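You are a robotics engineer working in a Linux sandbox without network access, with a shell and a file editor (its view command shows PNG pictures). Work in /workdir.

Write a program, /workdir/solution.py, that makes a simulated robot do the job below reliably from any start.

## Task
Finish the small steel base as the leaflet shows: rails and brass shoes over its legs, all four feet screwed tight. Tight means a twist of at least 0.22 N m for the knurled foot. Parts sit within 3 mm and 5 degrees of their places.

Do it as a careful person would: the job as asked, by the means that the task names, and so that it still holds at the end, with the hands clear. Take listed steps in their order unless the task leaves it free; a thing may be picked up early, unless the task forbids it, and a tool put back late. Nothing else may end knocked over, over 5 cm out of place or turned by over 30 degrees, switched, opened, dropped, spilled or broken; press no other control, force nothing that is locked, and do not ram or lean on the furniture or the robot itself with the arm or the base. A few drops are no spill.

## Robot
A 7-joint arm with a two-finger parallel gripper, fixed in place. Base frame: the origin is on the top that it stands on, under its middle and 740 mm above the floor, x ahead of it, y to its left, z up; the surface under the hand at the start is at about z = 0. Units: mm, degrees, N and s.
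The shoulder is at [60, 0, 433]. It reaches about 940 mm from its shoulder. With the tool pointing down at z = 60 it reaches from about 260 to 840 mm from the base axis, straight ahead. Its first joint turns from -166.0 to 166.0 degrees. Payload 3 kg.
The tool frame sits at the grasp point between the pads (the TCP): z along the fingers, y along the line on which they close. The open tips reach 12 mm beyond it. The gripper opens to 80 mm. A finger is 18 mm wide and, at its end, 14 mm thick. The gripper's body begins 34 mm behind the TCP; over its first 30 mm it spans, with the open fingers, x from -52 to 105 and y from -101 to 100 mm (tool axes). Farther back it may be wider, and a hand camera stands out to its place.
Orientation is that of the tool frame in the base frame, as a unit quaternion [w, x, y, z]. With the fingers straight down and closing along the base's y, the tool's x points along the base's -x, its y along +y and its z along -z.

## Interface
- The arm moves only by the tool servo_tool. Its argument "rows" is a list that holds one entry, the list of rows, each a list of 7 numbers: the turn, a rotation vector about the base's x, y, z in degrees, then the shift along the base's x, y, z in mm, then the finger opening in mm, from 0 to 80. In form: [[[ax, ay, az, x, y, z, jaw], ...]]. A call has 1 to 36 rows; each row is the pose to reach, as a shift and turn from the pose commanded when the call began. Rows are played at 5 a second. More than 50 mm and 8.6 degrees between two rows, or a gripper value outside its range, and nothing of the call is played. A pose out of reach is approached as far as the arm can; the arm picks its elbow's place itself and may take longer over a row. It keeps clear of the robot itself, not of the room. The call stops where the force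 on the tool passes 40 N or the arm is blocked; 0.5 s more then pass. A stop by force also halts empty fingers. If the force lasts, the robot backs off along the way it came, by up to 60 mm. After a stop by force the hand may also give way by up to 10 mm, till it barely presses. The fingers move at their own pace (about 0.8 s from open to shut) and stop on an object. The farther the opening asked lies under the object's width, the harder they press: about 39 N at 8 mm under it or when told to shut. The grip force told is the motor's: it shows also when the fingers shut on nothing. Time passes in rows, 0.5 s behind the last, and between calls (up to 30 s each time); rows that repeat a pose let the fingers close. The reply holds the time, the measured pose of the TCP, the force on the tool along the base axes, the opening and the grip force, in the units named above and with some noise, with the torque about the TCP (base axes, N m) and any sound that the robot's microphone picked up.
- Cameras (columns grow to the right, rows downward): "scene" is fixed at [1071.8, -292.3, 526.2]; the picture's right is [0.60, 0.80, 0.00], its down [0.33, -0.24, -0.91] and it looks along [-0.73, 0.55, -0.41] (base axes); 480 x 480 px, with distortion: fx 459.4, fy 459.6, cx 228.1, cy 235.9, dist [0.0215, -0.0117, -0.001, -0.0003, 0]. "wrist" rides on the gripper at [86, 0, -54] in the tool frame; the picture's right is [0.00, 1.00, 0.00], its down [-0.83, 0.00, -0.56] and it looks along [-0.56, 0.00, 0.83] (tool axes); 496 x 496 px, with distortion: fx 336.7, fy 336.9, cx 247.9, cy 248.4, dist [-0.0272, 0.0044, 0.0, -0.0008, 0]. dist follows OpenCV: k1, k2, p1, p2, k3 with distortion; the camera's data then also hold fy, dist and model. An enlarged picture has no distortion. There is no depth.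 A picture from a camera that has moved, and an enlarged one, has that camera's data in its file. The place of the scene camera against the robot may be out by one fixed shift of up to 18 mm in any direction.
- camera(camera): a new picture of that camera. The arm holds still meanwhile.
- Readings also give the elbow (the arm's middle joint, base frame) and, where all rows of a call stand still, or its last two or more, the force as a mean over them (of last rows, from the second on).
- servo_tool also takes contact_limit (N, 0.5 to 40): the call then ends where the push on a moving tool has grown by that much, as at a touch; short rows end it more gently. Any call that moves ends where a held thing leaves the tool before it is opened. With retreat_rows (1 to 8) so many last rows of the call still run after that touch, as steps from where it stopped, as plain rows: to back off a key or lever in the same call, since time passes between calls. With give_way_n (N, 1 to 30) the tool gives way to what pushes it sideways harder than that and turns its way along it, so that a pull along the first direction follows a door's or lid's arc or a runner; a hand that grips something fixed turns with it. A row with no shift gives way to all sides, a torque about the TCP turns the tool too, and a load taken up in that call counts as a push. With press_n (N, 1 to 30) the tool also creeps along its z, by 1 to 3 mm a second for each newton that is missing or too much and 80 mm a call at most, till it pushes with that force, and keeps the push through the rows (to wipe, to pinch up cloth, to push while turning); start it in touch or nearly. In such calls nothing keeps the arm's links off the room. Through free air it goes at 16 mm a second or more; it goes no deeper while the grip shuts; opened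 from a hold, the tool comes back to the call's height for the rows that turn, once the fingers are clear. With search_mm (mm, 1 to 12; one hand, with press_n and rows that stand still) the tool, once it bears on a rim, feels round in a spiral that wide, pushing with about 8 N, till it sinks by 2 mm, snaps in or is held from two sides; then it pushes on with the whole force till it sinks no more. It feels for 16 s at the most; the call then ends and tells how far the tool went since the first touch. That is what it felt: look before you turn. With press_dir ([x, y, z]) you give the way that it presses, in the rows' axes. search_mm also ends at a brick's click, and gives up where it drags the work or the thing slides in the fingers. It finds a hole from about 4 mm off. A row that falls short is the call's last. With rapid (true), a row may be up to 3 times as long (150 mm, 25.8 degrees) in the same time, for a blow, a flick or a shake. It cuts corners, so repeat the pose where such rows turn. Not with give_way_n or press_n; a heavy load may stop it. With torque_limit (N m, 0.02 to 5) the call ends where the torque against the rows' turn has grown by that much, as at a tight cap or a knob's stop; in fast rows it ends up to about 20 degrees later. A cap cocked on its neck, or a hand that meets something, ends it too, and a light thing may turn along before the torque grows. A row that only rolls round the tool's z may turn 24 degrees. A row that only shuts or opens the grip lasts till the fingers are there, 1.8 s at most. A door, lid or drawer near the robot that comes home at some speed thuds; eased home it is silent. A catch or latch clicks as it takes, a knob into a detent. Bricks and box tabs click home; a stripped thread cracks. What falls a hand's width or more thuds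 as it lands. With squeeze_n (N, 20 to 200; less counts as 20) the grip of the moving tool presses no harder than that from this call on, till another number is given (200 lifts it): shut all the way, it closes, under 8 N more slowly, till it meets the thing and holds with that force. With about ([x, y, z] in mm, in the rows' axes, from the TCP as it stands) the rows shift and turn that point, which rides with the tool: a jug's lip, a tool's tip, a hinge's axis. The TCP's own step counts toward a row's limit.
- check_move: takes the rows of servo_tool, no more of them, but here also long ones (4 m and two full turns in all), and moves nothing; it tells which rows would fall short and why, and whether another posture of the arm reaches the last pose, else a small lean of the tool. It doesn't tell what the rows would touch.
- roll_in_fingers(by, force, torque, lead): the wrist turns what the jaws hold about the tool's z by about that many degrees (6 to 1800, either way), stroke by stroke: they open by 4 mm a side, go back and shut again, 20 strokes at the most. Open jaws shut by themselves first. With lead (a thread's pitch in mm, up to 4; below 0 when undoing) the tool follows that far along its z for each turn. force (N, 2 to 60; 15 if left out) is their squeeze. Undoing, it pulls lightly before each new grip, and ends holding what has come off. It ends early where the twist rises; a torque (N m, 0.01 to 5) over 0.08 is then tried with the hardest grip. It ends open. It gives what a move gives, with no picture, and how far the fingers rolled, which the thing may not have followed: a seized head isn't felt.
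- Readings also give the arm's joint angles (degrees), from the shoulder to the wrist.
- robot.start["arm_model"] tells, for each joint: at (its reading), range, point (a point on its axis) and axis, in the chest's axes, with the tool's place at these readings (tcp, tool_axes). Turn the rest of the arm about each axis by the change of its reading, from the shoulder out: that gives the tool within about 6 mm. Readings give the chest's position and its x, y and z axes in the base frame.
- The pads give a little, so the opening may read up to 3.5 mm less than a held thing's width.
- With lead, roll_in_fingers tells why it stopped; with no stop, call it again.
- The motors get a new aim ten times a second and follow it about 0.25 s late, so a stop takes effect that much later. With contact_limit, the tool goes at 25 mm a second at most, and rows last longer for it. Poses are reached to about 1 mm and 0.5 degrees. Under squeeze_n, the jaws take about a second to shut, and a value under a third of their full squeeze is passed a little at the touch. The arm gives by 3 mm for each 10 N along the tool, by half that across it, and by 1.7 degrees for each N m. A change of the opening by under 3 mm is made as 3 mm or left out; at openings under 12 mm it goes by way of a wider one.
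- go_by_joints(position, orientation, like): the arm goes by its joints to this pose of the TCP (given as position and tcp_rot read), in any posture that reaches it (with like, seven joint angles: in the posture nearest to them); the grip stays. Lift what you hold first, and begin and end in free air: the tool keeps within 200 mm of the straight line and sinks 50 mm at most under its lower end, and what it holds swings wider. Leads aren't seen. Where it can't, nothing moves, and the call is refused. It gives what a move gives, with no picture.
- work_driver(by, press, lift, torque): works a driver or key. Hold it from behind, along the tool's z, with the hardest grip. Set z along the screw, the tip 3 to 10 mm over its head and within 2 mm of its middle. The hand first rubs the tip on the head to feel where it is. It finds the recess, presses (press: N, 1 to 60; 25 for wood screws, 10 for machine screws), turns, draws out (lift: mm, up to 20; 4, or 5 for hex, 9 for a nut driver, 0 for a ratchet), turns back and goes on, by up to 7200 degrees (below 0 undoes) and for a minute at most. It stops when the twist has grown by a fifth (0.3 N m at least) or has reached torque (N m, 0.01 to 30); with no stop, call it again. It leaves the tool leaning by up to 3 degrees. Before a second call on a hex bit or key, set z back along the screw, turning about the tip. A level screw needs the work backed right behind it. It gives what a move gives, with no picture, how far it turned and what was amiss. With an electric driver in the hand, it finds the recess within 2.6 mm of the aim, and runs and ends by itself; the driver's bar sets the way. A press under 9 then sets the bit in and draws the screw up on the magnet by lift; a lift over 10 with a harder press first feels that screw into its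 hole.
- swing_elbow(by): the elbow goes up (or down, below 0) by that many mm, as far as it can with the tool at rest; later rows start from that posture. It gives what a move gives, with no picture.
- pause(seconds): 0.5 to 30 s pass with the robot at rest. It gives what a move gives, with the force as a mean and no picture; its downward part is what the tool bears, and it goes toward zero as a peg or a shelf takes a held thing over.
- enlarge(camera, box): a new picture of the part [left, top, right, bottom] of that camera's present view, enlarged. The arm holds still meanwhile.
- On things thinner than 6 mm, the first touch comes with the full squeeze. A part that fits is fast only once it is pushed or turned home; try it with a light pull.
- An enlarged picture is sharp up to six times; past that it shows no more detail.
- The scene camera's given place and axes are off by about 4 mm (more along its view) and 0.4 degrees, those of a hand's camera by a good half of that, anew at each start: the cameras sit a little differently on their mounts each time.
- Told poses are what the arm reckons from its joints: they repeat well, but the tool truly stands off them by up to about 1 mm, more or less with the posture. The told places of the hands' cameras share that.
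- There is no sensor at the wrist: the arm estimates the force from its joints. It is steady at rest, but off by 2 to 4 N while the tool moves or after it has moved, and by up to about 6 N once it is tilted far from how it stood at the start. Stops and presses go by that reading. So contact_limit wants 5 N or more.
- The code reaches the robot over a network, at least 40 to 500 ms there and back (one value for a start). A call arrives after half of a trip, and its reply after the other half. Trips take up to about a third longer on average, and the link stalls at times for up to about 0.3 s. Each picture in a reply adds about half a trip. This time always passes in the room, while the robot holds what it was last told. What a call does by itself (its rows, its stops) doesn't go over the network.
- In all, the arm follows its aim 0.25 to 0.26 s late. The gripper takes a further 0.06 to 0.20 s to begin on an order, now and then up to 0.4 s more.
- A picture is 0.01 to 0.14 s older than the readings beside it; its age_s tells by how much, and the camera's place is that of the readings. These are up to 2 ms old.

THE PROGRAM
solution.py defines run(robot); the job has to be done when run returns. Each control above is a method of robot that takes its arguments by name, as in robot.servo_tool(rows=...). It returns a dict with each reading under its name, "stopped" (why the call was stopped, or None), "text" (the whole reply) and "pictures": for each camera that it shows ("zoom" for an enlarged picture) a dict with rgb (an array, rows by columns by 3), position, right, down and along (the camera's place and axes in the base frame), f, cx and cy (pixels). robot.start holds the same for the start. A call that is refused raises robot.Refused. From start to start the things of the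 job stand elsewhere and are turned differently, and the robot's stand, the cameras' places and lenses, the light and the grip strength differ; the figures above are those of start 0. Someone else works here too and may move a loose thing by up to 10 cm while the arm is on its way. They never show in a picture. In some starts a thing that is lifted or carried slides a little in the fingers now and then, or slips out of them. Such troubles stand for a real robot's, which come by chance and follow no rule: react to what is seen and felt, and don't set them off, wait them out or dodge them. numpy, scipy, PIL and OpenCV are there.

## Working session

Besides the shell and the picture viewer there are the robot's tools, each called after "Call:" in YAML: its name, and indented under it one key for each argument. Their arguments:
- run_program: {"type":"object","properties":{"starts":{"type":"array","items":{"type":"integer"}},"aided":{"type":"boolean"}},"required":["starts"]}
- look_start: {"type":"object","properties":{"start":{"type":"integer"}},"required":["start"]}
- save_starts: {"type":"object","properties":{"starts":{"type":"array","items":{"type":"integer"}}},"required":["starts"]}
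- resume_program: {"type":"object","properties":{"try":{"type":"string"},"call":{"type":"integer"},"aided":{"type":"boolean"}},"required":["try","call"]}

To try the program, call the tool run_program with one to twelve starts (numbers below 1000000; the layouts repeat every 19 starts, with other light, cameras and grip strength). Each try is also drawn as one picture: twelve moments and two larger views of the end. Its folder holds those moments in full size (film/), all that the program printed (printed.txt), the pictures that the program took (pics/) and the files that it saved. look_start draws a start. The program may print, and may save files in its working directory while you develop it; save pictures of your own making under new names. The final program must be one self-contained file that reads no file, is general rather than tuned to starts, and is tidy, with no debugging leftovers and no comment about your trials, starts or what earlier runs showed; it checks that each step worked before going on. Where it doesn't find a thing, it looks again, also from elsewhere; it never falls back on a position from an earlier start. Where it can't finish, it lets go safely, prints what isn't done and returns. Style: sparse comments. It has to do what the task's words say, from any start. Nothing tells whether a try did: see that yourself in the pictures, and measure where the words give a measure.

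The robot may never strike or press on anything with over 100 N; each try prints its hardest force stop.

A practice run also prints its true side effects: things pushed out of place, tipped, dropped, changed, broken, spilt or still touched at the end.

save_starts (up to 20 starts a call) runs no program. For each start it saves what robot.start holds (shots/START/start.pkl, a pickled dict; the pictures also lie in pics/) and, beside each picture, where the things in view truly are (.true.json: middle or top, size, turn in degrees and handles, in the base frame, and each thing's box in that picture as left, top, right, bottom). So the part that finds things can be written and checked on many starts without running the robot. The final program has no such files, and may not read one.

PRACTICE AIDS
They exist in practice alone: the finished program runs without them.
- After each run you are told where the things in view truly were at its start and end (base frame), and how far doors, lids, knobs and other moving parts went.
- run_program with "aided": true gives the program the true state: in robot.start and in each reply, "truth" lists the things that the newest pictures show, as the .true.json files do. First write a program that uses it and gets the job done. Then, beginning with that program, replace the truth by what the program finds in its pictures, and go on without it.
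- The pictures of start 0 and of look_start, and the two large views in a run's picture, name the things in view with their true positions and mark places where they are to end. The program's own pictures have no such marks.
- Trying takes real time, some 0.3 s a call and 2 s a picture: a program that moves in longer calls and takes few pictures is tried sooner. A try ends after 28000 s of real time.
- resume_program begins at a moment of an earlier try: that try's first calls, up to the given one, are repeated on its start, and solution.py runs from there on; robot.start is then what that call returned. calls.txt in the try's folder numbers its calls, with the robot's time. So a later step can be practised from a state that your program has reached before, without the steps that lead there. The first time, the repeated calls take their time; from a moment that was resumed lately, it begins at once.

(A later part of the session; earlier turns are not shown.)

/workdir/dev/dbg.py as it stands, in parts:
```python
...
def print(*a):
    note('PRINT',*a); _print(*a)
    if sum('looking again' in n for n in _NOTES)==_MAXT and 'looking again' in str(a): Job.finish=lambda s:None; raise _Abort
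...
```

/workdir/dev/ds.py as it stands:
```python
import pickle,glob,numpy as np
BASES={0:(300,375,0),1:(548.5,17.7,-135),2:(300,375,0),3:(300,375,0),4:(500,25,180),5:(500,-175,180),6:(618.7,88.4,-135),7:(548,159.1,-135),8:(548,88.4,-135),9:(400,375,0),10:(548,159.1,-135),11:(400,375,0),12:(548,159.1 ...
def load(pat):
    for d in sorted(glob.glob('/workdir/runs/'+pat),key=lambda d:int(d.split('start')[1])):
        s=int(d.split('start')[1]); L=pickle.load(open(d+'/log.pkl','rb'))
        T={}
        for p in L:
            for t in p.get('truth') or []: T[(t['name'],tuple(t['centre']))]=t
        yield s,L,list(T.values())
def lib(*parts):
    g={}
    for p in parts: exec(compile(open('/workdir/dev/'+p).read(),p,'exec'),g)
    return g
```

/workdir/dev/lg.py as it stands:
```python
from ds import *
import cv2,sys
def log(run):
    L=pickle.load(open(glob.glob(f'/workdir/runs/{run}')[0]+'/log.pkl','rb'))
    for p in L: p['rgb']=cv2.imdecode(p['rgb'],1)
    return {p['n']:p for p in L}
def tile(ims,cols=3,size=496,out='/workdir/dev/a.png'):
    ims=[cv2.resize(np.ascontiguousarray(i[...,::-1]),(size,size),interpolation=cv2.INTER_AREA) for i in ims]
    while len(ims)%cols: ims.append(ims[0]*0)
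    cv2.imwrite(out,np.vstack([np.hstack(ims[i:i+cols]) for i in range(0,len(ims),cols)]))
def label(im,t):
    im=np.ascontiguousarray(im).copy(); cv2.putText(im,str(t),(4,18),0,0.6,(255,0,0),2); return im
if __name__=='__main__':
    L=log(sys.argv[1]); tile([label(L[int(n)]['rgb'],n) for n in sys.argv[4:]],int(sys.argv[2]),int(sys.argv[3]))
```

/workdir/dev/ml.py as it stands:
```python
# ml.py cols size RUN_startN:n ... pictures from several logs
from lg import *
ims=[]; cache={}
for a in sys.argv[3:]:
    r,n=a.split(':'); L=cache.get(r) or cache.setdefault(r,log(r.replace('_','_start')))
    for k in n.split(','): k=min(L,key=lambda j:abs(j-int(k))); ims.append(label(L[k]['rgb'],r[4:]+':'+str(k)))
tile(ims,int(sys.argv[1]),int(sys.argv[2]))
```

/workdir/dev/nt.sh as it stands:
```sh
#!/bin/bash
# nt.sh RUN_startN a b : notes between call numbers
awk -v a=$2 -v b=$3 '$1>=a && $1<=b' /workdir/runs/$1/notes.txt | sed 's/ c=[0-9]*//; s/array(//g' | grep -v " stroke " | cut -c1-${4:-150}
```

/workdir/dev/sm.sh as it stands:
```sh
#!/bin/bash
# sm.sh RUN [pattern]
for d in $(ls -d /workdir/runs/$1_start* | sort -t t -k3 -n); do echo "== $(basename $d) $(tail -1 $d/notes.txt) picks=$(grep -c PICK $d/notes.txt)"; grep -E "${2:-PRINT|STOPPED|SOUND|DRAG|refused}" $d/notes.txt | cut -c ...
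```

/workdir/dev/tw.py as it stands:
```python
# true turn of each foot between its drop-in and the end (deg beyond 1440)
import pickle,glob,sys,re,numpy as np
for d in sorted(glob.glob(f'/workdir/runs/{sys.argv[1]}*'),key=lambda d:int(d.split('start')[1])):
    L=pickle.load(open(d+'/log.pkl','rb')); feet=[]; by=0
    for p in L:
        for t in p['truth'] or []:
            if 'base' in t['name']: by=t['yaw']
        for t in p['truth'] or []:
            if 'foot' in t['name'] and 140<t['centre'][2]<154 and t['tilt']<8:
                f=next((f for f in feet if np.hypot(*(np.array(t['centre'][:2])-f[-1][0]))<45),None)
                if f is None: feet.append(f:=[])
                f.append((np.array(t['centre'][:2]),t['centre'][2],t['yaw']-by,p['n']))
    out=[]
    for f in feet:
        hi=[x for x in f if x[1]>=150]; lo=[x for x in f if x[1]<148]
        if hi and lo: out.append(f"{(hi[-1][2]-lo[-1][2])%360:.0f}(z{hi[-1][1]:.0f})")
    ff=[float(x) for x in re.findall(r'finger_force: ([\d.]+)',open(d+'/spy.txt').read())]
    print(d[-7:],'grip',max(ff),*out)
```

Call:
run_program:
  starts: [58,60,63,64,65,67,69,70,71,73,74,75]
  aided: true

```text
start 58: the program ran to its end; ended at 1442 s after 878 calls; force stops 1, the hardest at 40 N; side effects: none; picture: runs/022_start58/film.png
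truly, at the start (base frame, mm): long walnut rail middle [685.0, 186.0, 7.0], turned -42.0 degrees; long walnut rail middle [747.0, 327.0, 7.0], turned -43.0 degrees; short maple rail middle [442.0, -171.0, 7.0], turned -40.0 degrees; short maple rail middle [381.0, -271.0, 7.0], turned -44.0 degrees; brass leg shoe middle [489.0, 181.0, 17.0], turned 47.0 degrees; brass leg shoe middle [424.0, 263.0, 17.0], turned -4.0 degrees; brass leg shoe middle [531.0, 248.0, 17.0], turned 142.0 degrees; brass leg shoe middle [397.0, 186.0, 17.0], turned 99.0 degrees; knurled foot middle [333.0, 87.0, 18.0], turned -21.0 degrees; knurled foot middle [415.0, 121.0, 18.0], turned -37.0 degrees; knurled foot middle [255.0, -42.0, 22.0], turned -135.0 degrees; knurled foot middle [222.0, 122.0, 18.0], turned -96.0 degrees; small steel base middle [548.0, 18.0, 70.0], turned -135.0 degrees
truly, at the end (base frame, mm): long walnut rail middle [491.0, 76.0, 87.0], turned -135.0 degrees; long walnut rail middle [604.0, -37.0, 87.0], turned 45.0 degrees; short maple rail middle [635.0, 108.0, 101.0], turned 135.0 degrees; short maple rail middle [458.0, -69.0, 101.0], turned -45.0 degrees; brass leg shoe middle [515.0, -126.0, 125.0], turned 134.0 degrees; brass leg shoe middle [579.0, 164.0, 125.0], turned -46.0 degrees; brass leg shoe middle [402.0, -13.0, 125.0], turned -136.0 degrees; brass leg shoe middle [692.0, 51.0, 125.0], turned 134.0 degrees; knurled foot middle [579.0, 164.0, 146.0], turned -41.0 degrees; knurled foot middle [692.0, 51.0, 146.0], turned -60.0 degrees; knurled foot middle [402.0, -13.0, 146.0], turned 147.0 degrees; knurled foot middle [515.0, -126.0, 146.0], turned 95.0 degrees; small steel base middle [547.0, 19.0, 70.0], turned -135.0 degrees
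the fingers missed the foot; looking again
The base is finished.

start 60: the program ran to its end; ended at 1655 s after 817 calls; force stops 1, the hardest at 40 N; side effects: none; picture: runs/022_start60/film.png
truly, at the start (base frame, mm): long walnut rail middle [101.0, 327.0, 7.0], turned 87.0 degrees; long walnut rail middle [-2.0, 328.0, 7.0], turned 84.0 degrees; short maple rail middle [501.0, 393.0, 7.0], turned 89.0 degrees; short maple rail middle [617.0, 365.0, 7.0], turned 77.0 degrees; brass leg shoe middle [459.0, 106.0, 17.0], turned 179.0 degrees; brass leg shoe middle [249.0, 158.0, 17.0], turned 41.0 degrees; brass leg shoe middle [397.0, 124.0, 17.0], turned 122.0 degrees; brass leg shoe middle [336.0, 178.0, 17.0], turned 89.0 degrees; knurled foot middle [179.0, 225.0, 18.0], turned 43.0 degrees; knurled foot middle [717.0, 205.0, 18.0], turned 51.0 degrees; knurled foot middle [603.0, 183.0, 21.0], turned 177.0 degrees; knurled foot middle [547.0, 109.0, 18.0], turned -65.0 degrees; small steel base middle [300.0, 375.0, 70.0], turned 0.0 degrees
truly, at the end (base frame, mm): long walnut rail middle [293.0, 293.0, 87.0], turned 179.0 degrees; long walnut rail middle [296.0, 452.0, 87.0], turned 179.0 degrees; short maple rail middle [419.0, 370.0, 101.0], turned 89.0 degrees; short maple rail middle [169.0, 376.0, 101.0], turned 89.0 degrees; brass leg shoe middle [417.0, 289.0, 125.0], turned 87.0 degrees; brass leg shoe middle [421.0, 449.0, 125.0], turned -92.0 degrees; brass leg shoe middle [171.0, 455.0, 125.0], turned 178.0 degrees; brass leg shoe middle [168.0, 295.0, 125.0], turned 88.0 degrees; knurled foot middle [421.0, 449.0, 146.0], turned -20.0 degrees; knurled foot middle [167.0, 295.0, 146.0], turned -8.0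 degrees; knurled foot middle [417.0, 289.0, 146.0], turned 96.0 degrees; knurled foot middle [171.0, 455.0, 146.0], turned -142.0 degrees; small steel base middle [294.0, 372.0, 70.0], turned -1.0 degrees
the fingers missed the brass shoe; looking again
the arm was stopped: stopped in row 9: the held thing left the tool; looking again
the arm was stopped: stopped in row 2: the force on the tool passed its limit at 40 N (the readings are from after the stop); looking again
The base is finished.

start 63: the program ran to its end; ended at 838 s after 398 calls; force stops 0; side effects: none; picture: runs/022_start63/film.png
truly, at the start (base frame, mm): long walnut rail middle [721.0, 275.0, 7.0], turned -45.0 degrees; long walnut rail middle [800.0, 362.0, 7.0], turned 135.0 degrees; short maple rail middle [487.0, -80.0, 7.0], turned -45.0 degrees; short maple rail middle [389.0, -139.0, 7.0], turned -42.0 degrees; brass leg shoe middle [465.0, 362.0, 17.0], turned 33.0 degrees; brass leg shoe middle [592.0, 317.0, 17.0], turned -73.0 degrees; brass leg shoe middle [448.0, 259.0, 17.0], turned 146.0 degrees; brass leg shoe middle [241.0, 171.0, 17.0], turned -71.0 degrees; knurled foot middle [557.0, 221.0, 18.0], turned 152.0 degrees; knurled foot middle [464.0, 183.0, 18.0], turned -8.0 degrees; knurled foot middle [221.0, 2.0, 18.0], turned 155.0 degrees; knurled foot middle [303.0, 96.0, 18.0], turned -52.0 degrees; small steel base middle [619.0, 88.0, 70.0], turned -135.0 degrees
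truly, at the end (base frame, mm): long walnut rail middle [562.0, 146.0, 87.0], turned 45.0 degrees; long walnut rail middle [675.0, 33.0, 87.0], turned -135.0 degrees; short maple rail middle [707.0, 177.0, 101.0], turned -45.0 degrees; short maple rail middle [529.0, 0.0, 101.0], turned -45.0 degrees; brass leg shoe middle [763.0, 120.0, 125.0], turned 45.0 degrees; brass leg shoe middle [642.0, 304.0, 15.0], turned -96.0 degrees; brass leg shoe middle [650.0, 233.0, 125.0], turned 135.0 degrees; brass leg shoe middle [473.0, 57.0, 125.0], turned 135.0 degrees; knurled foot middle [358.0, 320.0, 18.0], turned 137.0 degrees; knurled foot middle [464.0, 183.0, 18.0], turned -8.0 degrees; small steel base middle [619.0, 88.0, 70.0], turned -135.0 degrees; leaflet middle [992.0, 108.0, 133.0], turned -136.0 degrees
the long walnut rail isn't where it was; looking again
the arm was stopped: stopped in row 8: the held thing left the tool; looking again
the arm was stopped: stopped in row 10: the held thing left the tool; looking again
the fingers missed the brass shoe; looking again
the fingers missed the brass shoe; looking again

start 64: the program ran to its end; ended at 1735 s after 924 calls; force stops 0; side effects: none; picture: runs/022_start64/film.png
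truly, at the start (base frame, mm): long walnut rail middle [676.0, 324.0, 7.0], turned -51.0 degrees; long walnut rail middle [722.0, 499.0, 7.0], turned 133.0 degrees; short maple rail middle [468.0, -58.0, 7.0], turned -41.0 degrees; short maple rail middle [319.0, -65.0, 7.0], turned -57.0 degrees; brass leg shoe middle [490.0, 298.0, 17.0], turned 124.0 degrees; brass leg shoe middle [443.0, 250.0, 17.0], turned 155.0 degrees; brass leg shoe middle [407.0, 296.0, 17.0], turned -86.0 degrees; brass leg shoe middle [277.0, 212.0, 17.0], turned -136.0 degrees; knurled foot middle [439.0, 369.0, 18.0], turned 30.0 degrees; knurled foot middle [231.0, 119.0, 18.0], turned 110.0 degrees; knurled foot middle [334.0, 370.0, 18.0], turned -18.0 degrees; knurled foot middle [351.0, 76.0, 18.0], turned -132.0 degrees; small steel base middle [548.0, 159.0, 70.0], turned -135.0 degrees
truly, at the end (base frame, mm): long walnut rail middle [493.0, 217.0, 87.0], turned -135.0 degrees; long walnut rail middle [605.0, 103.0, 87.0], turned 45.0 degrees; short maple rail middle [637.0, 248.0, 101.0], turned 135.0 degrees; short maple rail middle [459.0, 73.0, 101.0], turned -45.0 degrees; brass leg shoe middle [581.0, 305.0, 125.0], turned 134.0 degrees; brass leg shoe middle [403.0, 129.0, 125.0], turned 134.0 degrees; brass leg shoe middle [516.0, 16.0, 125.0], turned -136.0 degrees; brass leg shoe middle [694.0, 191.0, 125.0], turned 135.0 degrees; knurled foot middle [403.0, 129.0, 146.0], turned -105.0 degrees; knurled foot middle [516.0, 15.0, 146.0], turned -30.0 degrees; knurled foot middle [581.0, 305.0, 146.0], turned -156.0 degrees; small steel base middle [549.0, 160.0, 70.0], turned -135.0 degrees; leaflet middle [928.0, 190.0, 133.0], turned -136.0 degrees
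the arm was stopped: stopped in row 5: the held thing left the tool; looking again
the foot didn't go onto its leg; looking again
the foot isn't where it was; looking again
the fingers missed the foot; looking again
the fingers missed the foot; looking again

start 65: the program ran to its end; ended at 1482 s after 841 calls; force stops 0; side effects: none; picture: runs/022_start65/film.png
truly, at the start (base frame, mm): long walnut rail middle [619.0, 317.0, 7.0], turned -45.0 degrees; long walnut rail middle [741.0, 341.0, 7.0], turned -50.0 degrees; short maple rail middle [407.0, -63.0, 7.0], turned -40.0 degrees; short maple rail middle [342.0, -149.0, 7.0], turned -30.0 degrees; brass leg shoe middle [492.0, 330.0, 17.0], turned -74.0 degrees; brass leg shoe middle [500.0, 249.0, 17.0], turned -161.0 degrees; brass leg shoe middle [459.0, 212.0, 17.0], turned -128.0 degrees; brass leg shoe middle [553.0, 286.0, 17.0], turned -12.0 degrees; knurled foot middle [414.0, 168.0, 18.0], turned -116.0 degrees; knurled foot middle [405.0, 261.0, 18.0], turned -179.0 degrees; knurled foot middle [273.0, 86.0, 21.0], turned -68.0 degrees; knurled foot middle [292.0, 197.0, 18.0], turned -59.0 degrees; small steel base middle [548.0, 88.0, 70.0], turned -135.0 degrees
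truly, at the end (base frame, mm): long walnut rail middle [493.0, 144.0, 87.0], turned 45.0 degrees; long walnut rail middle [605.0, 31.0, 87.0], turned 45.0 degrees; short maple rail middle [638.0, 175.0, 101.0], turned 134.0 degrees; short maple rail middle [461.0, 0.0, 101.0], turned -45.0 degrees; brass leg shoe middle [516.0, -57.0, 125.0], turned -136.0 degrees; brass leg shoe middle [694.0, 119.0, 125.0], turned 134.0 degrees; brass leg shoe middle [404.0, 57.0, 125.0], turned -137.0 degrees; brass leg shoe middle [582.0, 232.0, 125.0], turned -46.0 degrees; knurled foot middle [582.0, 233.0, 146.0], turned 61.0 degrees; knurled foot middle [694.0, 119.0, 146.0], turned 54.0 degrees; knurled foot middle [516.0, -57.0, 146.0], turned 153.0 degrees; knurled foot middle [404.0, 57.0, 146.0], turned 171.0 degrees; small steel base middle [549.0, 88.0, 70.0], turned -135.0 degrees
the arm was stopped: stopped in row 5: the held thing left the tool; looking again
The base is finished.

start 67: the program ran to its end; ended at 1525 s after 839 calls; force stops 0; side effects: none; picture: runs/022_start67/film.png
truly, at the start (base frame, mm): long walnut rail middle [635.0, 356.0, 7.0], turned 140.0 degrees; long walnut rail middle [739.0, 430.0, 7.0], turned -34.0 degrees; short maple rail middle [413.0, -3.0, 7.0], turned -41.0 degrees; short maple rail middle [370.0, -78.0, 7.0], turned -49.0 degrees; brass leg shoe middle [446.0, 303.0, 17.0], turned -140.0 degrees; brass leg shoe middle [395.0, 355.0, 17.0], turned 23.0 degrees; brass leg shoe middle [336.0, 392.0, 17.0], turned 161.0 degrees; brass leg shoe middle [202.0, 143.0, 17.0], turned -63.0 degrees; knurled foot middle [266.0, 167.0, 18.0], turned -79.0 degrees; knurled foot middle [469.0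, 386.0, 18.0], turned -34.0 degrees; knurled foot middle [255.0, 100.0, 22.0], turned -135.0 degrees; knurled foot middle [418.0, 232.0, 18.0], turned 0.0 degrees; small steel base middle [548.0, 159.0, 70.0], turned -135.0 degrees
truly, at the end (base frame, mm): long walnut rail middle [489.0, 215.0, 87.0], turned 45.0 degrees; long walnut rail middle [601.0, 101.0, 87.0], turned 45.0 degrees; short maple rail middle [635.0, 246.0, 101.0], turned -45.0 degrees; short maple rail middle [458.0, 69.0, 101.0], turned -45.0 degrees; brass leg shoe middle [691.0, 189.0, 125.0], turned -46.0 degrees; brass leg shoe middle [400.0, 126.0, 125.0], turned -46.0 degrees; brass leg shoe middle [578.0, 302.0, 125.0], turned 134.0 degrees; brass leg shoe middle [514.0, 13.0, 125.0], turned -137.0 degrees; knurled foot middle [691.0, 189.0, 146.0], turned 90.0 degrees; knurled foot middle [401.0, 126.0, 146.0], turned 167.0 degrees; knurled foot middle [578.0, 303.0, 146.0], turned 132.0 degrees; knurled foot middle [513.0, 13.0, 146.0], turned 141.0 degrees; small steel base middle [546.0, 158.0, 70.0], turned -135.0 degrees
the foot isn't where it was; looking again
The base is finished.

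start 69: the program ran to its end; ended at 1307 s after 789 calls; force stops 0; side effects: none; picture: runs/022_start69/film.png
truly, at the start (base frame, mm): long walnut rail middle [625.0, 368.0, 7.0], turned -43.0 degrees; long walnut rail middle [713.0, 448.0, 7.0], turned 115.0 degrees; short maple rail middle [456.0, -43.0, 7.0], turned -52.0 degrees; short maple rail middle [354.0, -90.0, 7.0], turned -57.0 degrees; brass leg shoe middle [486.0, 302.0, 17.0], turned 95.0 degrees; brass leg shoe middle [293.0, 297.0, 17.0], turned 16.0 degrees; brass leg shoe middle [261.0, 208.0, 17.0], turned 174.0 degrees; brass leg shoe middle [217.0, 257.0, 17.0], turned -145.0 degrees; knurled foot middle [182.0, 174.0, 18.0], turned 106.0 degrees; knurled foot middle [513.0, 371.0, 18.0], turned -17.0 degrees; knurled foot middle [255.0, 100.0, 22.0], turned -135.0 degrees; knurled foot middle [414.0, 322.0, 18.0], turned 26.0 degrees; small steel base middle [548.0, 159.0, 70.0], turned -135.0 degrees
truly, at the end (base frame, mm): long walnut rail middle [488.0, 213.0, 87.0], turned 45.0 degrees; long walnut rail middle [600.0, 99.0, 87.0], turned -135.0 degrees; short maple rail middle [634.0, 244.0, 101.0], turned 135.0 degrees; short maple rail middle [457.0, 67.0, 101.0], turned -45.0 degrees; brass leg shoe middle [399.0, 124.0, 125.0], turned 44.0 degrees; brass leg shoe middle [576.0, 301.0, 125.0], turned -46.0 degrees; brass leg shoe middle [689.0, 188.0, 125.0], turned 44.0 degrees; brass leg shoe middle [513.0, 11.0, 125.0], turned 44.0 degrees; knurled foot middle [689.0, 188.0, 146.0], turned 175.0 degrees; knurled foot middle [576.0, 301.0, 146.0], turned -65.0 degrees; knurled foot middle [513.0, 11.0, 146.0], turned 108.0 degrees; knurled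 foot middle [400.0, 124.0, 146.0], turned -144.0 degrees; small steel base middle [544.0, 156.0, 70.0], turned -135.0 degrees
The base is finished.

start 70: the program ran to its end; ended at 1426 s after 819 calls; force stops 1, the hardest at 42 N; side effects: none; picture: runs/022_start70/film.png
truly, at the start (base frame, mm): long walnut rail middle [725.0, -145.0, 7.0], turned -74.0 degrees; long walnut rail middle [872.0, -36.0, 7.0], turned 102.0 degrees; short maple rail middle [290.0, -262.0, 7.0], turned -87.0 degrees; short maple rail middle [209.0, -273.0, 7.0], turned -96.0 degrees; brass leg shoe middle [385.0, 75.0, 17.0], turned -114.0 degrees; brass leg shoe middle [621.0, 39.0, 17.0], turned -117.0 degrees; brass leg shoe middle [533.0, 39.0, 17.0], turned 100.0 degrees; brass leg shoe middle [472.0, -15.0, 17.0], turned 41.0 degrees; knurled foot middle [470.0, 60.0, 18.0], turned 32.0 degrees; knurled foot middle [350.0, 142.0, 18.0], turned -11.0 degrees; knurled foot middle [302.0, -61.0, 18.0], turned 180.0 degrees; knurled foot middle [189.0, 79.0, 18.0], turned -4.0 degrees; small steel base middle [500.0, -175.0, 70.0], turned 180.0 degrees
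truly, at the end (base frame, mm): long walnut rail middle [504.0, -95.0, 87.0], turned 0.0 degrees; long walnut rail middle [503.0, -256.0, 87.0], turned 0.0 degrees; short maple rail middle [629.0, -176.0, 101.0], turned -90.0 degrees; short maple rail middle [379.0, -175.0, 101.0], turned -90.0 degrees; brass leg shoe middle [379.0, -95.0, 125.0], turned 179.0 degrees; brass leg shoe middle [629.0, -96.0, 125.0], turned 178.0 degrees; brass leg shoe middle [628.0, -256.0, 125.0], turned 179.0 degrees; brass leg shoe middle [378.0, -255.0, 125.0], turned 88.0 degrees; knurled foot middle [379.0, -95.0, 146.0], turned -127.0 degrees; knurled foot middle [628.0, -256.0, 146.0], turned 162.0 degrees; knurled foot middle [378.0, -255.0, 146.0], turned -149.0 degrees; knurled foot middle [629.0, -96.0, 146.0], turned 47.0 degrees; small steel base middle [503.0, -175.0, 70.0], turned 180.0 degrees
The base is finished.

start 71: the program ran to its end; ended at 1552 s after 815 calls; force stops 0; side effects: none; picture: runs/022_start71/film.png
truly, at the start (base frame, mm): long walnut rail middle [671.0, 343.0, 7.0], turned -46.0 degrees; long walnut rail middle [708.0, 449.0, 7.0], turned -48.0 degrees; short maple rail middle [429.0, -23.0, 7.0], turned -46.0 degrees; short maple rail middle [367.0, -68.0, 7.0], turned -46.0 degrees; brass leg shoe middle [471.0, 310.0, 17.0], turned -83.0 degrees; brass leg shoe middle [253.0, 246.0, 17.0], turned 157.0 degrees; brass leg shoe middle [421.0, 255.0, 17.0], turned -43.0 degrees; brass leg shoe middle [165.0, 119.0, 17.0], turned -27.0 degrees; knurled foot middle [325.0, 284.0, 18.0], turned 131.0 degrees; knurled foot middle [423.0, 377.0, 18.0], turned -85.0 degrees; knurled foot middle [210.0, 182.0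, 18.0], turned -84.0 degrees; knurled foot middle [352.0, 196.0, 22.0], turned 174.0 degrees; small steel base middle [548.0, 159.0, 70.0], turned -135.0 degrees
truly, at the end (base frame, mm): long walnut rail middle [493.0, 215.0, 87.0], turned -135.0 degrees; long walnut rail middle [605.0, 102.0, 87.0], turned -135.0 degrees; short maple rail middle [638.0, 247.0, 101.0], turned 135.0 degrees; short maple rail middle [461.0, 72.0, 101.0], turned -46.0 degrees; brass leg shoe middle [517.0, 14.0, 125.0], turned -137.0 degrees; brass leg shoe middle [404.0, 128.0, 125.0], turned 134.0 degrees; brass leg shoe middle [582.0, 304.0, 125.0], turned 44.0 degrees; brass leg shoe middle [694.0, 190.0, 125.0], turned 134.0 degrees; knurled foot middle [582.0, 304.0, 146.0], turned -14.0 degrees; knurled foot middle [404.0, 128.0, 146.0], turned 128.0 degrees; knurled foot middle [517.0, 14.0, 146.0], turned -22.0 degrees; knurled foot middle [695.0, 190.0, 146.0], turned 14.0 degrees; small steel base middle [549.0, 159.0, 70.0], turned -135.0 degrees
The base is finished.

start 73: the program ran to its end; ended at 1385 s after 833 calls; force stops 2, the hardest at 40 N; side effects: none; picture: runs/022_start73/film.png
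truly, at the start (base frame, mm): long walnut rail middle [477.0, -531.0, 7.0], turned -137.0 degrees; long walnut rail middle [638.0, -582.0, 7.0], turned 11.0 degrees; short maple rail middle [75.0, -352.0, 7.0], turned -139.0 degrees; short maple rail middle [28.0, -238.0, 7.0], turned -151.0 degrees; brass leg shoe middle [460.0, -343.0, 17.0], turned -92.0 degrees; brass leg shoe middle [530.0, -330.0, 17.0], turned 142.0 degrees; brass leg shoe middle [449.0, -227.0, 17.0], turned -130.0 degrees; brass leg shoe middle [411.0, -294.0, 17.0], turned -25.0 degrees; knurled foot middle [242.0, 7.0, 18.0], turned -100.0 degrees; knurled foot middle [310.0, -110.0, 18.0], turned 143.0 degrees; knurled foot middle [352.0, -95.0, 18.0], turned 133.0 degrees; knurled foot middle [330.0, -10.0, 18.0], turned -146.0 degrees; small steel base middle [301.0, -406.0, 70.0], turned 135.0 degrees
truly, at the end (base frame, mm): long walnut rail middle [246.0, -460.0, 87.0], turned 135.0 degrees; long walnut rail middle [361.0, -348.0, 87.0], turned -46.0 degrees; short maple rail middle [390.0, -494.0, 101.0], turned -136.0 degrees; short maple rail middle [216.0, -315.0, 101.0], turned -136.0 degrees; brass leg shoe middle [333.0, -549.0, 125.0], turned -137.0 degrees; brass leg shoe middle [448.0, -438.0, 125.0], turned -137.0 degrees; brass leg shoe middle [273.0, -259.0, 125.0], turned -137.0 degrees; brass leg shoe middle [158.0, -371.0, 125.0], turned -47.0 degrees; knurled foot middle [448.0, -438.0, 146.0], turned -81.0 degrees; knurled foot middle [273.0, -259.0, 146.0], turned 19.0 degrees; knurled foot middle [333.0, -550.0, 146.0], turned -32.0 degrees; knurled foot middle [158.0, -371.0, 146.0], turned 19.0 degrees; small steel base middle [303.0, -404.0, 70.0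], turned 134.0 degrees
the fingers met something on the way to the short maple rail; looking again
The base is finished.

start 74: the program ran to its end; ended at 1390 s after 841 calls; force stops 0; side effects: none; picture: runs/022_start74/film.png
truly, at the start (base frame, mm): long walnut rail middle [746.0, 251.0, 7.0], turned -46.0 degrees; long walnut rail middle [819.0, 345.0, 7.0], turned -42.0 degrees; short maple rail middle [472.0, -55.0, 7.0], turned -48.0 degrees; short maple rail middle [344.0, -104.0, 7.0], turned -14.0 degrees; brass leg shoe middle [551.0, 277.0, 17.0], turned 28.0 degrees; brass leg shoe middle [363.0, 217.0, 17.0], turned 127.0 degrees; brass leg shoe middle [338.0, 174.0, 17.0], turned -134.0 degrees; brass leg shoe middle [512.0, 186.0, 17.0], turned -87.0 degrees; knurled foot middle [265.0, 192.0, 18.0], turned -64.0 degrees; knurled foot middle [419.0, 256.0, 18.0], turned 131.0 degrees; knurled foot middle [327.0, 103.0, 18.0], turned -129.0 degrees; knurled foot middle [220.0, 84.0, 18.0], turned -155.0 degrees; small steel base middle [619.0, 88.0, 70.0], turned -135.0 degrees
truly, at the end (base frame, mm): long walnut rail middle [561.0, 146.0, 87.0], turned -135.0 degrees; long walnut rail middle [674.0, 32.0, 87.0], turned 45.0 degrees; short maple rail middle [705.0, 178.0, 101.0], turned -45.0 degrees; short maple rail middle [528.0, 1.0, 101.0], turned -45.0 degrees; brass leg shoe middle [585.0, -55.0, 125.0], turned 134.0 degrees; brass leg shoe middle [762.0, 121.0, 125.0], turned 134.0 degrees; brass leg shoe middle [649.0, 234.0, 125.0], turned -137.0 degrees; brass leg shoe middle [472.0, 58.0, 125.0], turned -136.0 degrees; knurled foot middle [762.0, 121.0, 146.0], turned 157.0 degrees; knurled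 foot middle [649.0, 234.0, 146.0], turned -6.0 degrees; knurled foot middle [585.0, -55.0, 146.0], turned -42.0 degrees; knurled foot middle [472.0, 58.0, 146.0], turned 92.0 degrees; small steel base middle [617.0, 90.0, 70.0], turned -135.0 degrees
the arm was stopped: stopped in row 6: the held thing left the tool; looking again
The base is finished.

start 75: the program ran to its end; ended at 1311 s after 797 calls; force stops 0; side effects: none; picture: runs/022_start75/film.png
truly, at the start (base frame, mm): long walnut rail middle [692.0, 328.0, 7.0], turned -43.0 degrees; long walnut rail middle [718.0, 479.0, 7.0], turned -55.0 degrees; short maple rail middle [407.0, 21.0, 7.0], turned -37.0 degrees; short maple rail middle [391.0, -99.0, 7.0], turned -57.0 degrees; brass leg shoe middle [507.0, 333.0, 17.0], turned 172.0 degrees; brass leg shoe middle [177.0, 188.0, 17.0], turned 59.0 degrees; brass leg shoe middle [306.0, 356.0, 17.0], turned -110.0 degrees; brass leg shoe middle [421.0, 263.0, 17.0], turned 6.0 degrees; knurled foot middle [454.0, 462.0, 18.0], turned -97.0 degrees; knurled foot middle [296.0, 271.0, 18.0], turned 68.0 degrees; knurled foot middle [372.0, 327.0, 18.0], turned 154.0 degrees; knurled foot middle [175.0, 90.0, 18.0], turned -179.0 degrees; small steel base middle [548.0, 159.0, 70.0], turned -135.0 degrees
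truly, at the end (base frame, mm): long walnut rail middle [492.0, 216.0, 87.0], turned -135.0 degrees; long walnut rail middle [605.0, 102.0, 87.0], turned 45.0 degrees; short maple rail middle [460.0, 71.0, 101.0], turned -45.0 degrees; short maple rail middle [637.0, 248.0, 101.0], turned -45.0 degrees; brass leg shoe middle [581.0, 304.0, 125.0], turned 134.0 degrees; brass leg shoe middle [516.0, 14.0, 125.0], turned 44.0 degrees; brass leg shoe middle [403.0, 128.0, 125.0], turned -136.0 degrees; brass leg shoe middle [694.0, 190.0, 125.0], turned -46.0 degrees; knurled foot middle [694.0, 191.0, 146.0], turned 127.0 degrees; knurled foot middle [581.0, 304.0, 146.0], turned -75.0 degrees; knurled foot middle [404.0, 128.0, 146.0], turned 13.0 degrees; knurled foot middle [517.0, 14.0, 146.0], turned 68.0 degrees; small steel base middle [549.0, 159.0, 70.0], turned -135.0 degrees
the short maple rail isn't where it was; looking again
The base is finished.
```

```bash
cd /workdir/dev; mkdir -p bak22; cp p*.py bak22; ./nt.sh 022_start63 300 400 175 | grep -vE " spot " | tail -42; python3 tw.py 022
```

```text
302 t=624 identify brass shoe [0.83 0.42 0.42 0.43 0.47] [620. 301.  17.] 0
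302 t=624 PICK brass shoe [239. 171.  17.] 0 grip [ 0.  0. -8.] tilt 7 jaw 44 lifts 2
305 t=632 locate brass shoe 0.97 [-0.  -0.7 -1.5]
307 t=641 shut 30.1
309 t=644 grip 0.99 [ 2.19 -0.99 -0.55] 0.1
314 t=656 SLOT 3 0 [[ 1.1, -0.8, -1.1])]
316 t=659 grip 0.99 [ 0.12 -0.04 -0.05] 0.4
317 t=662 over [ 0.16 -0.59 37.  ] -0.09
318 t=666 sink 0.2 [ 0.42 -0.18]
319 t=666 grip 0.99 [-0.01 -0.02 -0.  ] 0.1
319 t=666 entered 0.8 0.2
322 t=671 height brass shoe 3 0.99 1.0 [-0.1   0.55 -0.17]
322 t=671 PICK brass shoe [620. 301.  17.] 0 grip [ 0.  0. -8.] tilt 15 jaw 44 lifts 2
327 t=680 locate brass shoe 0.94 [ 1.5 -1.6 -1.2]
327 t=680 no room
327 t=680 PICK brass shoe [621. 299.  16.] 0 grip [ 0.  0. -8.] tilt 24 jaw 51 lifts 2
330 t=684 locate brass shoe 0.76 [ 0.4 -0.1  0.1]
332 t=693 shut 30.1
333 t=696 STOPPED stopped in row 10: the held thing left the tool; the commanded pose is now the measured one
333 t=696 PRINT the arm was stopped: stopped in row 10: the held thing left the tool; looking again
341 t=713 fit_rails 0.84 [616.6   89.37 140.  ] -135.0
344 t=716 identify brass shoe [0.04 0.38 0.49 0.5  0.19] [686. 311.  15.] 90
348 t=726 height brass shoe 0 0.54
353 t=735 identify brass shoe [0.07 0.47 0.49 0.36 0.16] [686. 311.  15.] 90
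356 t=740 identify brass shoe [0.31 0.78 0.77 0.33 0.06] [686. 311.  15.] 90
357 t=740 identify foot [0.99 0.37 0.43 0.51 0.46] [220.   3.  27.] 1
357 t=740 PICK brass shoe [686. 311.  15.] 90 grip [ -0.   0. -17.] tilt 7 jaw 51 lifts 2
362 t=755 locate brass shoe 0.87 [ 0.8 -0.7 -1.3]
364 t=764 shut 23.0
366 t=767 PRINT the fingers missed the brass shoe; looking again
373 t=783 fit_rails 0.83 [616.07  89.32 140.  ] -135.0
376 t=787 identify brass shoe [0.04 0.43 0.49 0.39 0.41] [677. 310.  15.] 90
377 t=787 identify brass shoe [0.06 0.51 0.51 0.39 0.21] [677. 310.  15.] 90
381 t=798 height brass shoe 0 0.56 0.03 [ 1.9  -0.92 -1.49]
386 t=806 identify brass shoe [0.04 0.45 0.5  0.39 0.19] [677. 310.  15.] 90
389 t=811 identify brass shoe [0.32 0.91 0.91 0.28 0.29] [678. 309.  15.] 90
389 t=811 PICK brass shoe [678. 309.  15.] 90 grip [ -2.   0. -17.] tilt 15 jaw 51 lifts 2
394 t=826 locate brass shoe 0.97 [ 0.5 -1.6 -1. ]
396 t=834 shut 23.9
398 t=838 PRINT the fingers missed the brass shoe; looking again
398 t=838 real 741
start58 grip 40.7 126(z151) 129(z151) 123(z151) 140(z151)
start60 grip 27.0 122(z151) 134(z151) 138(z151) 141(z151)
start63 grip 33.7
start64 grip 35.6 119(z151) 122(z151) 125(z151)
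start65 grip 21.9 108(z151) 113(z151) 116(z151) 124(z151)
start67 grip 20.8 118(z151)
start69 grip 41.2 126(z151) 122(z151) 154(z151) 132(z151)
start70 grip 42.6 129(z151) 127(z151) 129(z151) 140(z151)
start71 grip 35.6 132(z151) 129(z151) 131(z151) 133(z151)
start73 grip 35.6 119(z151) 119(z151) 115(z151) 160(z151)
start74 grip 36.7 124(z151) 124(z151) 125(z151) 132(z151)
start75 grip 28.7 126(z151) 128(z151) 123(z151) 157(z151)
```

```bash
cd /workdir/dev; ./nt.sh 022_start64 770 930 150 | grep -vE " spot | fit_rails" | tail -48; wc -l mc1.txt; awk '{k=$2" "$3; r=$4; sub(/[0-9]+$/,"",r); n[k" "r]++} END{for(i in n) print i,n[i]}' mc1.txt | sort
```

```text
770 t=1487 grip 0.8 [-0.23 -0.13 -0.19] 1.4
774 t=1493 SLOT 1 180 [[ 0.2,  0.2, -0.6])]
776 t=1495 grip 0.82 [-0.17  0.21  0.14] 0.4
777 t=1498 over [ 0.64  0.24 19.54] 0.01
778 t=1499 sink 7.9 [0.51 0.31]
779 t=1500 sink 7.6 [0.41 0.31]
781 t=1509 sink 6.3 [ 0.61 -0.29]
782 t=1511 sink 5.4 [1.31 0.41]
784 t=1519 sink 3.3 [1.51 0.51]
786 t=1522 grip 0.77 [-1.   -0.06 -0.89] 7.0
790 t=1528 SLOT 1 180 [[1.3, 0.3, 0.1])]
792 t=1530 grip 0.81 [0.27 0.12 0.03] 1.1
793 t=1533 over [ 0.42 -0.08 20.18] 0.02
794 t=1535 sink 4.8 [ 0.69 -0.46]
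795 t=1536 sink 4.8 [ 0.89 -0.36]
797 t=1545 sink 4.5 [1.29 0.04]
798 t=1546 sink 4.6 [1.79 0.14]
800 t=1554 sink 4.6 [1.79 0.44]
802 t=1557 grip 0.71 [-0.3   0.31 -0.58] 3.8
802 t=1557 PRINT the foot didn't go onto its leg; looking again
804 t=1562 SET DOWN 0 [671. -35.  27.]
817 t=1587 identify foot [0.55 0.17 0.24 0.17 0.26] [668. -34.  27.] 2
817 t=1587 PICK foot [668. -34.  27.] 2 grip [ 0.  0. -5.] tilt 0 jaw 50 lifts 2
822 t=1597 locate foot 0.32 [ 7.  -2.7 -0.2]
823 t=1597 identify foot [0.4  0.41 0.35 0.38 0.39] [669. -42.  18.] 95
823 t=1597 PRINT the foot isn't where it was; looking again
833 t=1614 identify foot [0.42 0.24 0.2  0.28 0.28] [668. -33.  27.] 2
857 t=1646 foot 1 [ -2.96 -12.82   0.1 ]
883 t=1670 foot 1 [-23.34 -27.9  -54.53]
887 t=1681 PRINT the fingers missed the foot; looking again
920 t=1724 foot 1 [ -3.14 -12.92  -0.65]
924 t=1735 PRINT the fingers missed the foot; looking again
924 t=1735 real 1864
200 mc1.txt
foot 0 FAIL 3
foot 0 direct 25
foot 0 shift 2
foot 180 FAIL 10
foot 180 shift 20
foot 96 FAIL 17
foot 96 direct 3
foot 96 other 1
foot 96 shift 15
shoe 0 FAIL 1
shoe 0 direct 17
shoe 0 other 1
shoe 0 shift 8
shoe 180 FAIL 7
shoe 180 other 1
shoe 180 shift 36
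shoe 90 FAIL 15
shoe 90 other 6
shoe 90 shift 12
```

```bash
cd /workdir/dev; ./nt.sh 022_start64 720 770 150 | grep -vE " spot | fit_rails" | tail -12;  python3 ml.py 4 380 022_63:327,344,362,394 022_64:770,786,802,817 022_64:822,823,857,883; python3 - <<'EOF'
from lg import *
L=log('022_start63')
for n in (327,330,344,362,376,394): print(n,[(t['centre'],t['yaw'],t['tilt']) for t in L[n]['truth'] if 'shoe' in t['name'] and t['centre'][2]<50])
L=log('022_start64')
for n in (770,776,786,792,802,817,822,857,883):
    n=min(L,key=lambda j:abs(j-n)); print(n,[(t['centre'],t['yaw'],t['tilt']) for t in L[n]['truth'] if 'foot' in t['name'] and t['centre'][2]!=146],[t['centre'] for t in L[n]['truth'] if 'shoe' in t['name']],L[n]['tcp'])
EOF
```

```text
747 t=1436 identify foot [0.29 0.76 0.3  0.4  0.35] [278. 339.  18.] 95
747 t=1436 PICK foot [278. 339.  18.] 95 grip [ 0.  0. -8.] tilt 49 jaw 50 lifts 2
752 t=1446 locate foot 0.88 [ 0.9 -0.2  0.1]
754 t=1455 shut 34.6
756 t=1458 grip 0.93 [0.7  0.92 0.28] 1.2
763 t=1474 SLOT 1 180 [[ 0.7, -1.8, -0.1])]
765 t=1476 grip 0.91 [-0.45 -0.05  1.83] 2.1
766 t=1478 over [ 0.23  0.14 20.17] 0.0
767 t=1481 sink 0.9 [0.26 0.23]
768 t=1481 grip 0.72 [ 2.62  0.48 -0.22] 37.4
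768 t=1481 entered 3.9 37.4
770 t=1487 grip 0.8 [-0.23 -0.13 -0.19] 1.4
327 [([622.0, 300.0, 17.0], -66.0, 0)]
330 [([622.0, 300.0, 17.0], -66.0, 0)]
344 [([688.0, 310.0, 15.0], -80.0, 90)]
362 [([688.0, 310.0, 15.0], -80.0, 90)]
376 [([680.0, 309.0, 15.0], -78.0, 90)]
394 [([680.0, 309.0, 15.0], -78.0, 90)]
770 [([693.0, 191.0, 186.0], -90.0, 0)] [[581.0, 305.0, 125.0], [403.0, 129.0, 125.0], [516.0, 16.0, 125.0], [693.0, 191.0, 125.0]] [691.6, 189.6, 196.5]
776 [([691.0, 188.0, 183.0], -82.0, 36)] [[581.0, 305.0, 125.0], [403.0, 129.0, 125.0], [516.0, 16.0, 125.0], [693.0, 191.0, 125.0]] [694.1, 190.7, 192.6]
786 [([691.0, 188.0, 186.0], -73.0, 53)] [[581.0, 305.0, 125.0], [403.0, 129.0, 125.0], [516.0, 16.0, 125.0], [694.0, 191.0, 125.0]] [695.2, 191.7, 195.2]
792 [([690.0, 185.0, 183.0], -68.0, 61)] [[581.0, 305.0, 125.0], [403.0, 129.0, 125.0], [516.0, 16.0, 125.0], [694.0, 191.0, 125.0]] [695.1, 190.5, 191.6]
802 [([692.0, 185.0, 183.0], -70.0, 58)] [[581.0, 305.0, 125.0], [403.0, 129.0, 125.0], [516.0, 16.0, 125.0], [694.0, 191.0, 125.0]] [696.5, 190.4, 191.2]
817 [([669.0, -43.0, 13.0], -70.0, 55)] [[581.0, 305.0, 125.0], [403.0, 129.0, 125.0], [516.0, 16.0, 125.0], [694.0, 191.0, 125.0]] [420.9, 232.8, 686.8]
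822 [([669.0, -43.0, 13.0], -70.0, 55)] [[581.0, 305.0, 125.0], [403.0, 129.0, 125.0], [516.0, 16.0, 125.0], [694.0, 191.0, 125.0]] [668.1, -33.8, 91.7]
857 [([669.0, -43.0, 13.0], -70.0, 55)] [[581.0, 305.0, 125.0], [403.0, 129.0, 125.0], [516.0, 16.0, 125.0], [694.0, 191.0, 125.0]] [742.5, 201.1, 223.8]
883 [([669.0, -43.0, 13.0], -70.0, 55)] [[581.0, 305.0, 125.0], [403.0, 129.0, 125.0], [516.0, 16.0, 125.0], [694.0, 191.0, 125.0]] [770.4, 197.2, 223.3]
```

View /workdir/dev/a.png

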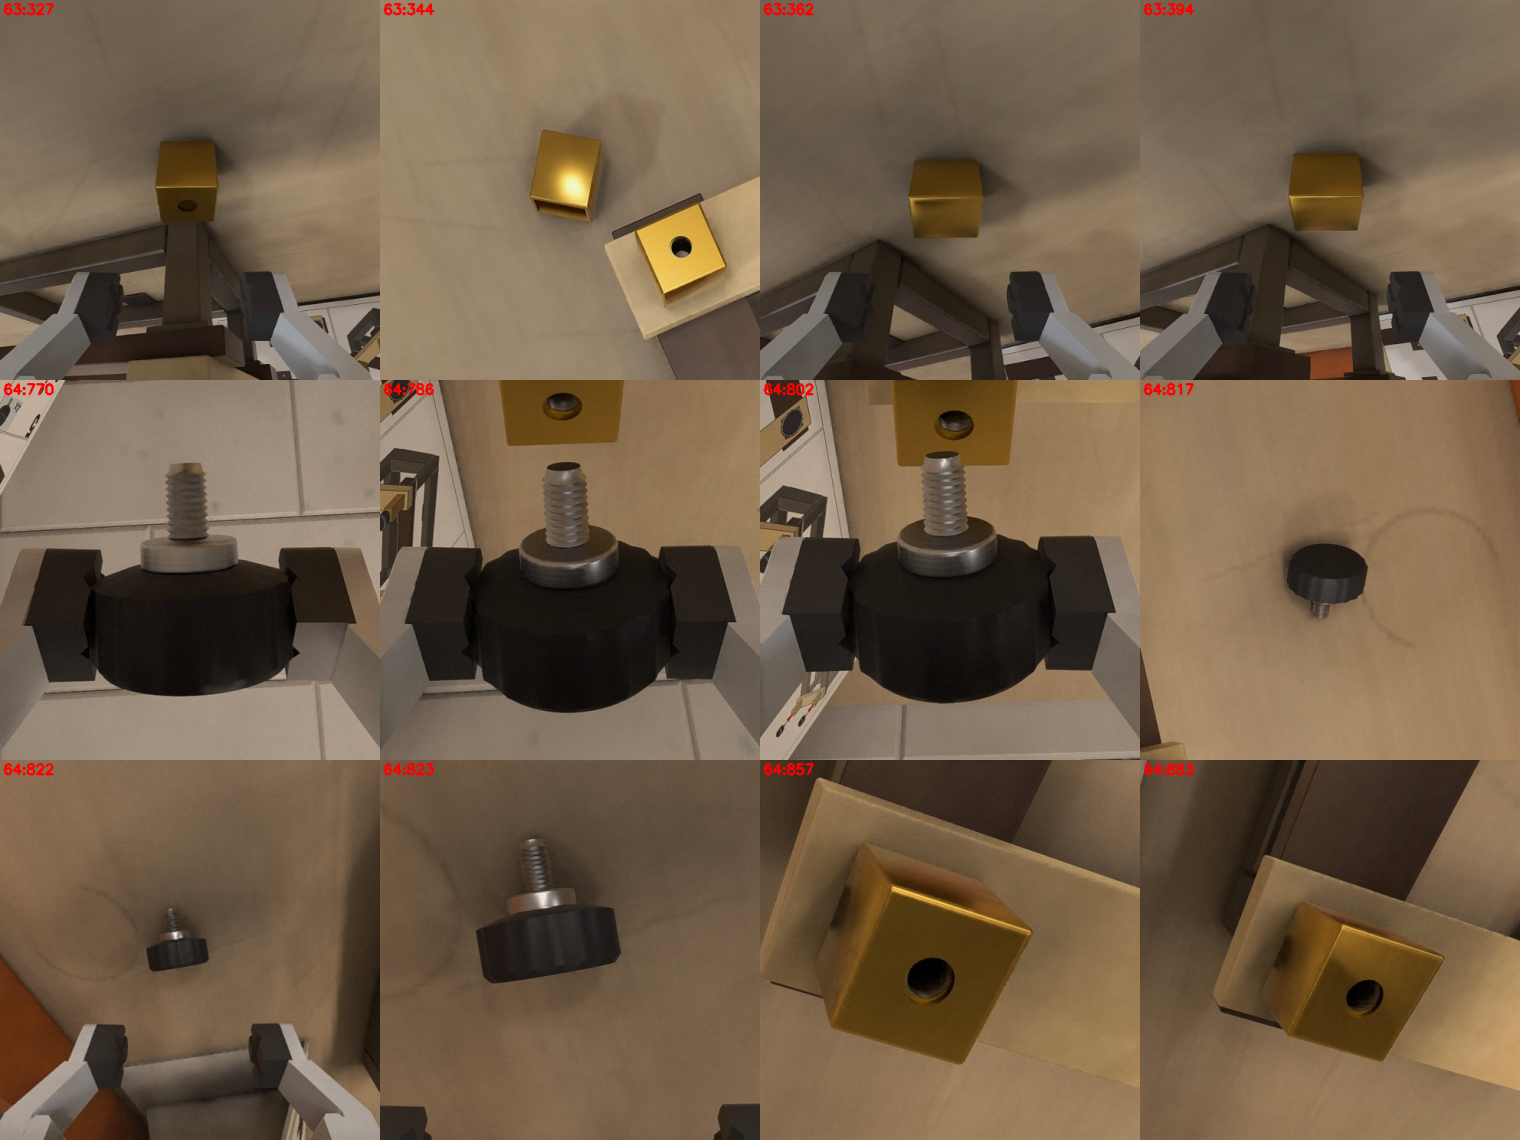

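```bash
cd /workdir/dev; grep FAIL mc1.txt | sed 's/.*\] yaw/yaw/' | awk '{print $4}' | sort -n | tr '\n' ' '; echo; grep -v FAIL mc1.txt | sed 's/.*\] yaw/yaw/' | awk '$4<80{print $4}' | sort -n | tr '\n' ' '; echo; grep -h entered ../runs/02[12]_*/notes.txt | awk '$5>8 || $6>5' | head; ./sm.sh 022 "STOPPED.*(force|block)|SOUND|refused|swing off" 150 | grep -B1 -E "STOP|refused|swing"; ./nt.sh 022_start64 850 858 | grep spot; grep -h "spot foot" ../runs/022_*/notes.txt | awk '{print $7}' | sort -n | head -20 | tr '\n' ' '
```

```text
1 2 2 2 3 4 6 6 6 6 6 7 7 7 8 8 8 9 10 10 10 11 13 13 15 18 21 21 23 25 28 30 33 33 33 37 39 40 44 46 51 56 61 62 63 76 89 123 145 168 200 200 200 
1 2 2 2 4 4 5 5 7 7 7 9 9 12 14 14 14 17 23 23 26 29 29 30 30 33 34 34 34 36 39 40 40 41 42 42 43 44 45 46 47 49 50 51 51 53 56 56 56 56 58 58 60 61 64 64 66 66 69 71 72 73 74 75 77 77 78 79 79 
768 t=1481 c=103 entered 3.9 37.4
584 t=1054 c=69 entered 4.8 5.5
== 022_start58 878 t=1442 c=80 real 1712 picks=15
545 t=934 STOPPED stopped in row 7: the force on the tool passed its limit at 40 N (the readings are from after the stop); the commanded pose is 
== 022_start60 817 t=1655 c=86 real 1975 picks=15
398 t=914 STOPPED stopped in row 2: the force on the tool passed its limit at 40 N (the readings are from after the stop); the commanded pose is 
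--
== 022_start67 838 t=1525 c=78 real 1850 picks=17
713 t=1319 swing refused [  19.   -8.  -22.  153.   89.   31. -128.] [-106.   54.   79.  155.  -67.    7.  -16.] it found no way there; nothing m
733 t=1367 swing off [-15.  -1.  23. 128.   0.  53. -39.] [  8.  -1.   0. 128.   0.  53. -39.]
--
== 022_start70 819 t=1426 c=74 real 1731 picks=16
345 t=673 STOPPED stopped in row 7: the force on the tool passed its limit at 42 N (the readings are from after the stop); the commanded pose is 
--
== 022_start73 833 t=1385 c=81 real 1680 picks=16
216 t=413 STOPPED stopped in row 22: the force on the tool passed its limit at 40 N (the readings are from after the stop); the commanded pose is
217 t=414 STOPPED stopped in row 2: the force on the tool passed its limit at 40 N (the readings are from after the stop); the commanded pose is 
851 t=1639 spot foot's head 0.28 [-13.    9.3  -0.9]
853 t=1641 spot foot's head 0.41 [ 7.4 -8.5 -0.6]
855 t=1644 spot foot's head 0.27 [-6.5 -0.2 -2. ]
857 t=1646 spot foot's head 0.43 [ 6.  -6.1  4.6]
0.04 0.05 0.05 0.06 0.07 0.07 0.07 0.07 0.08 0.08 0.09 0.1 0.11 0.11 0.12 0.12 0.12 0.12 0.12 0.13 
```

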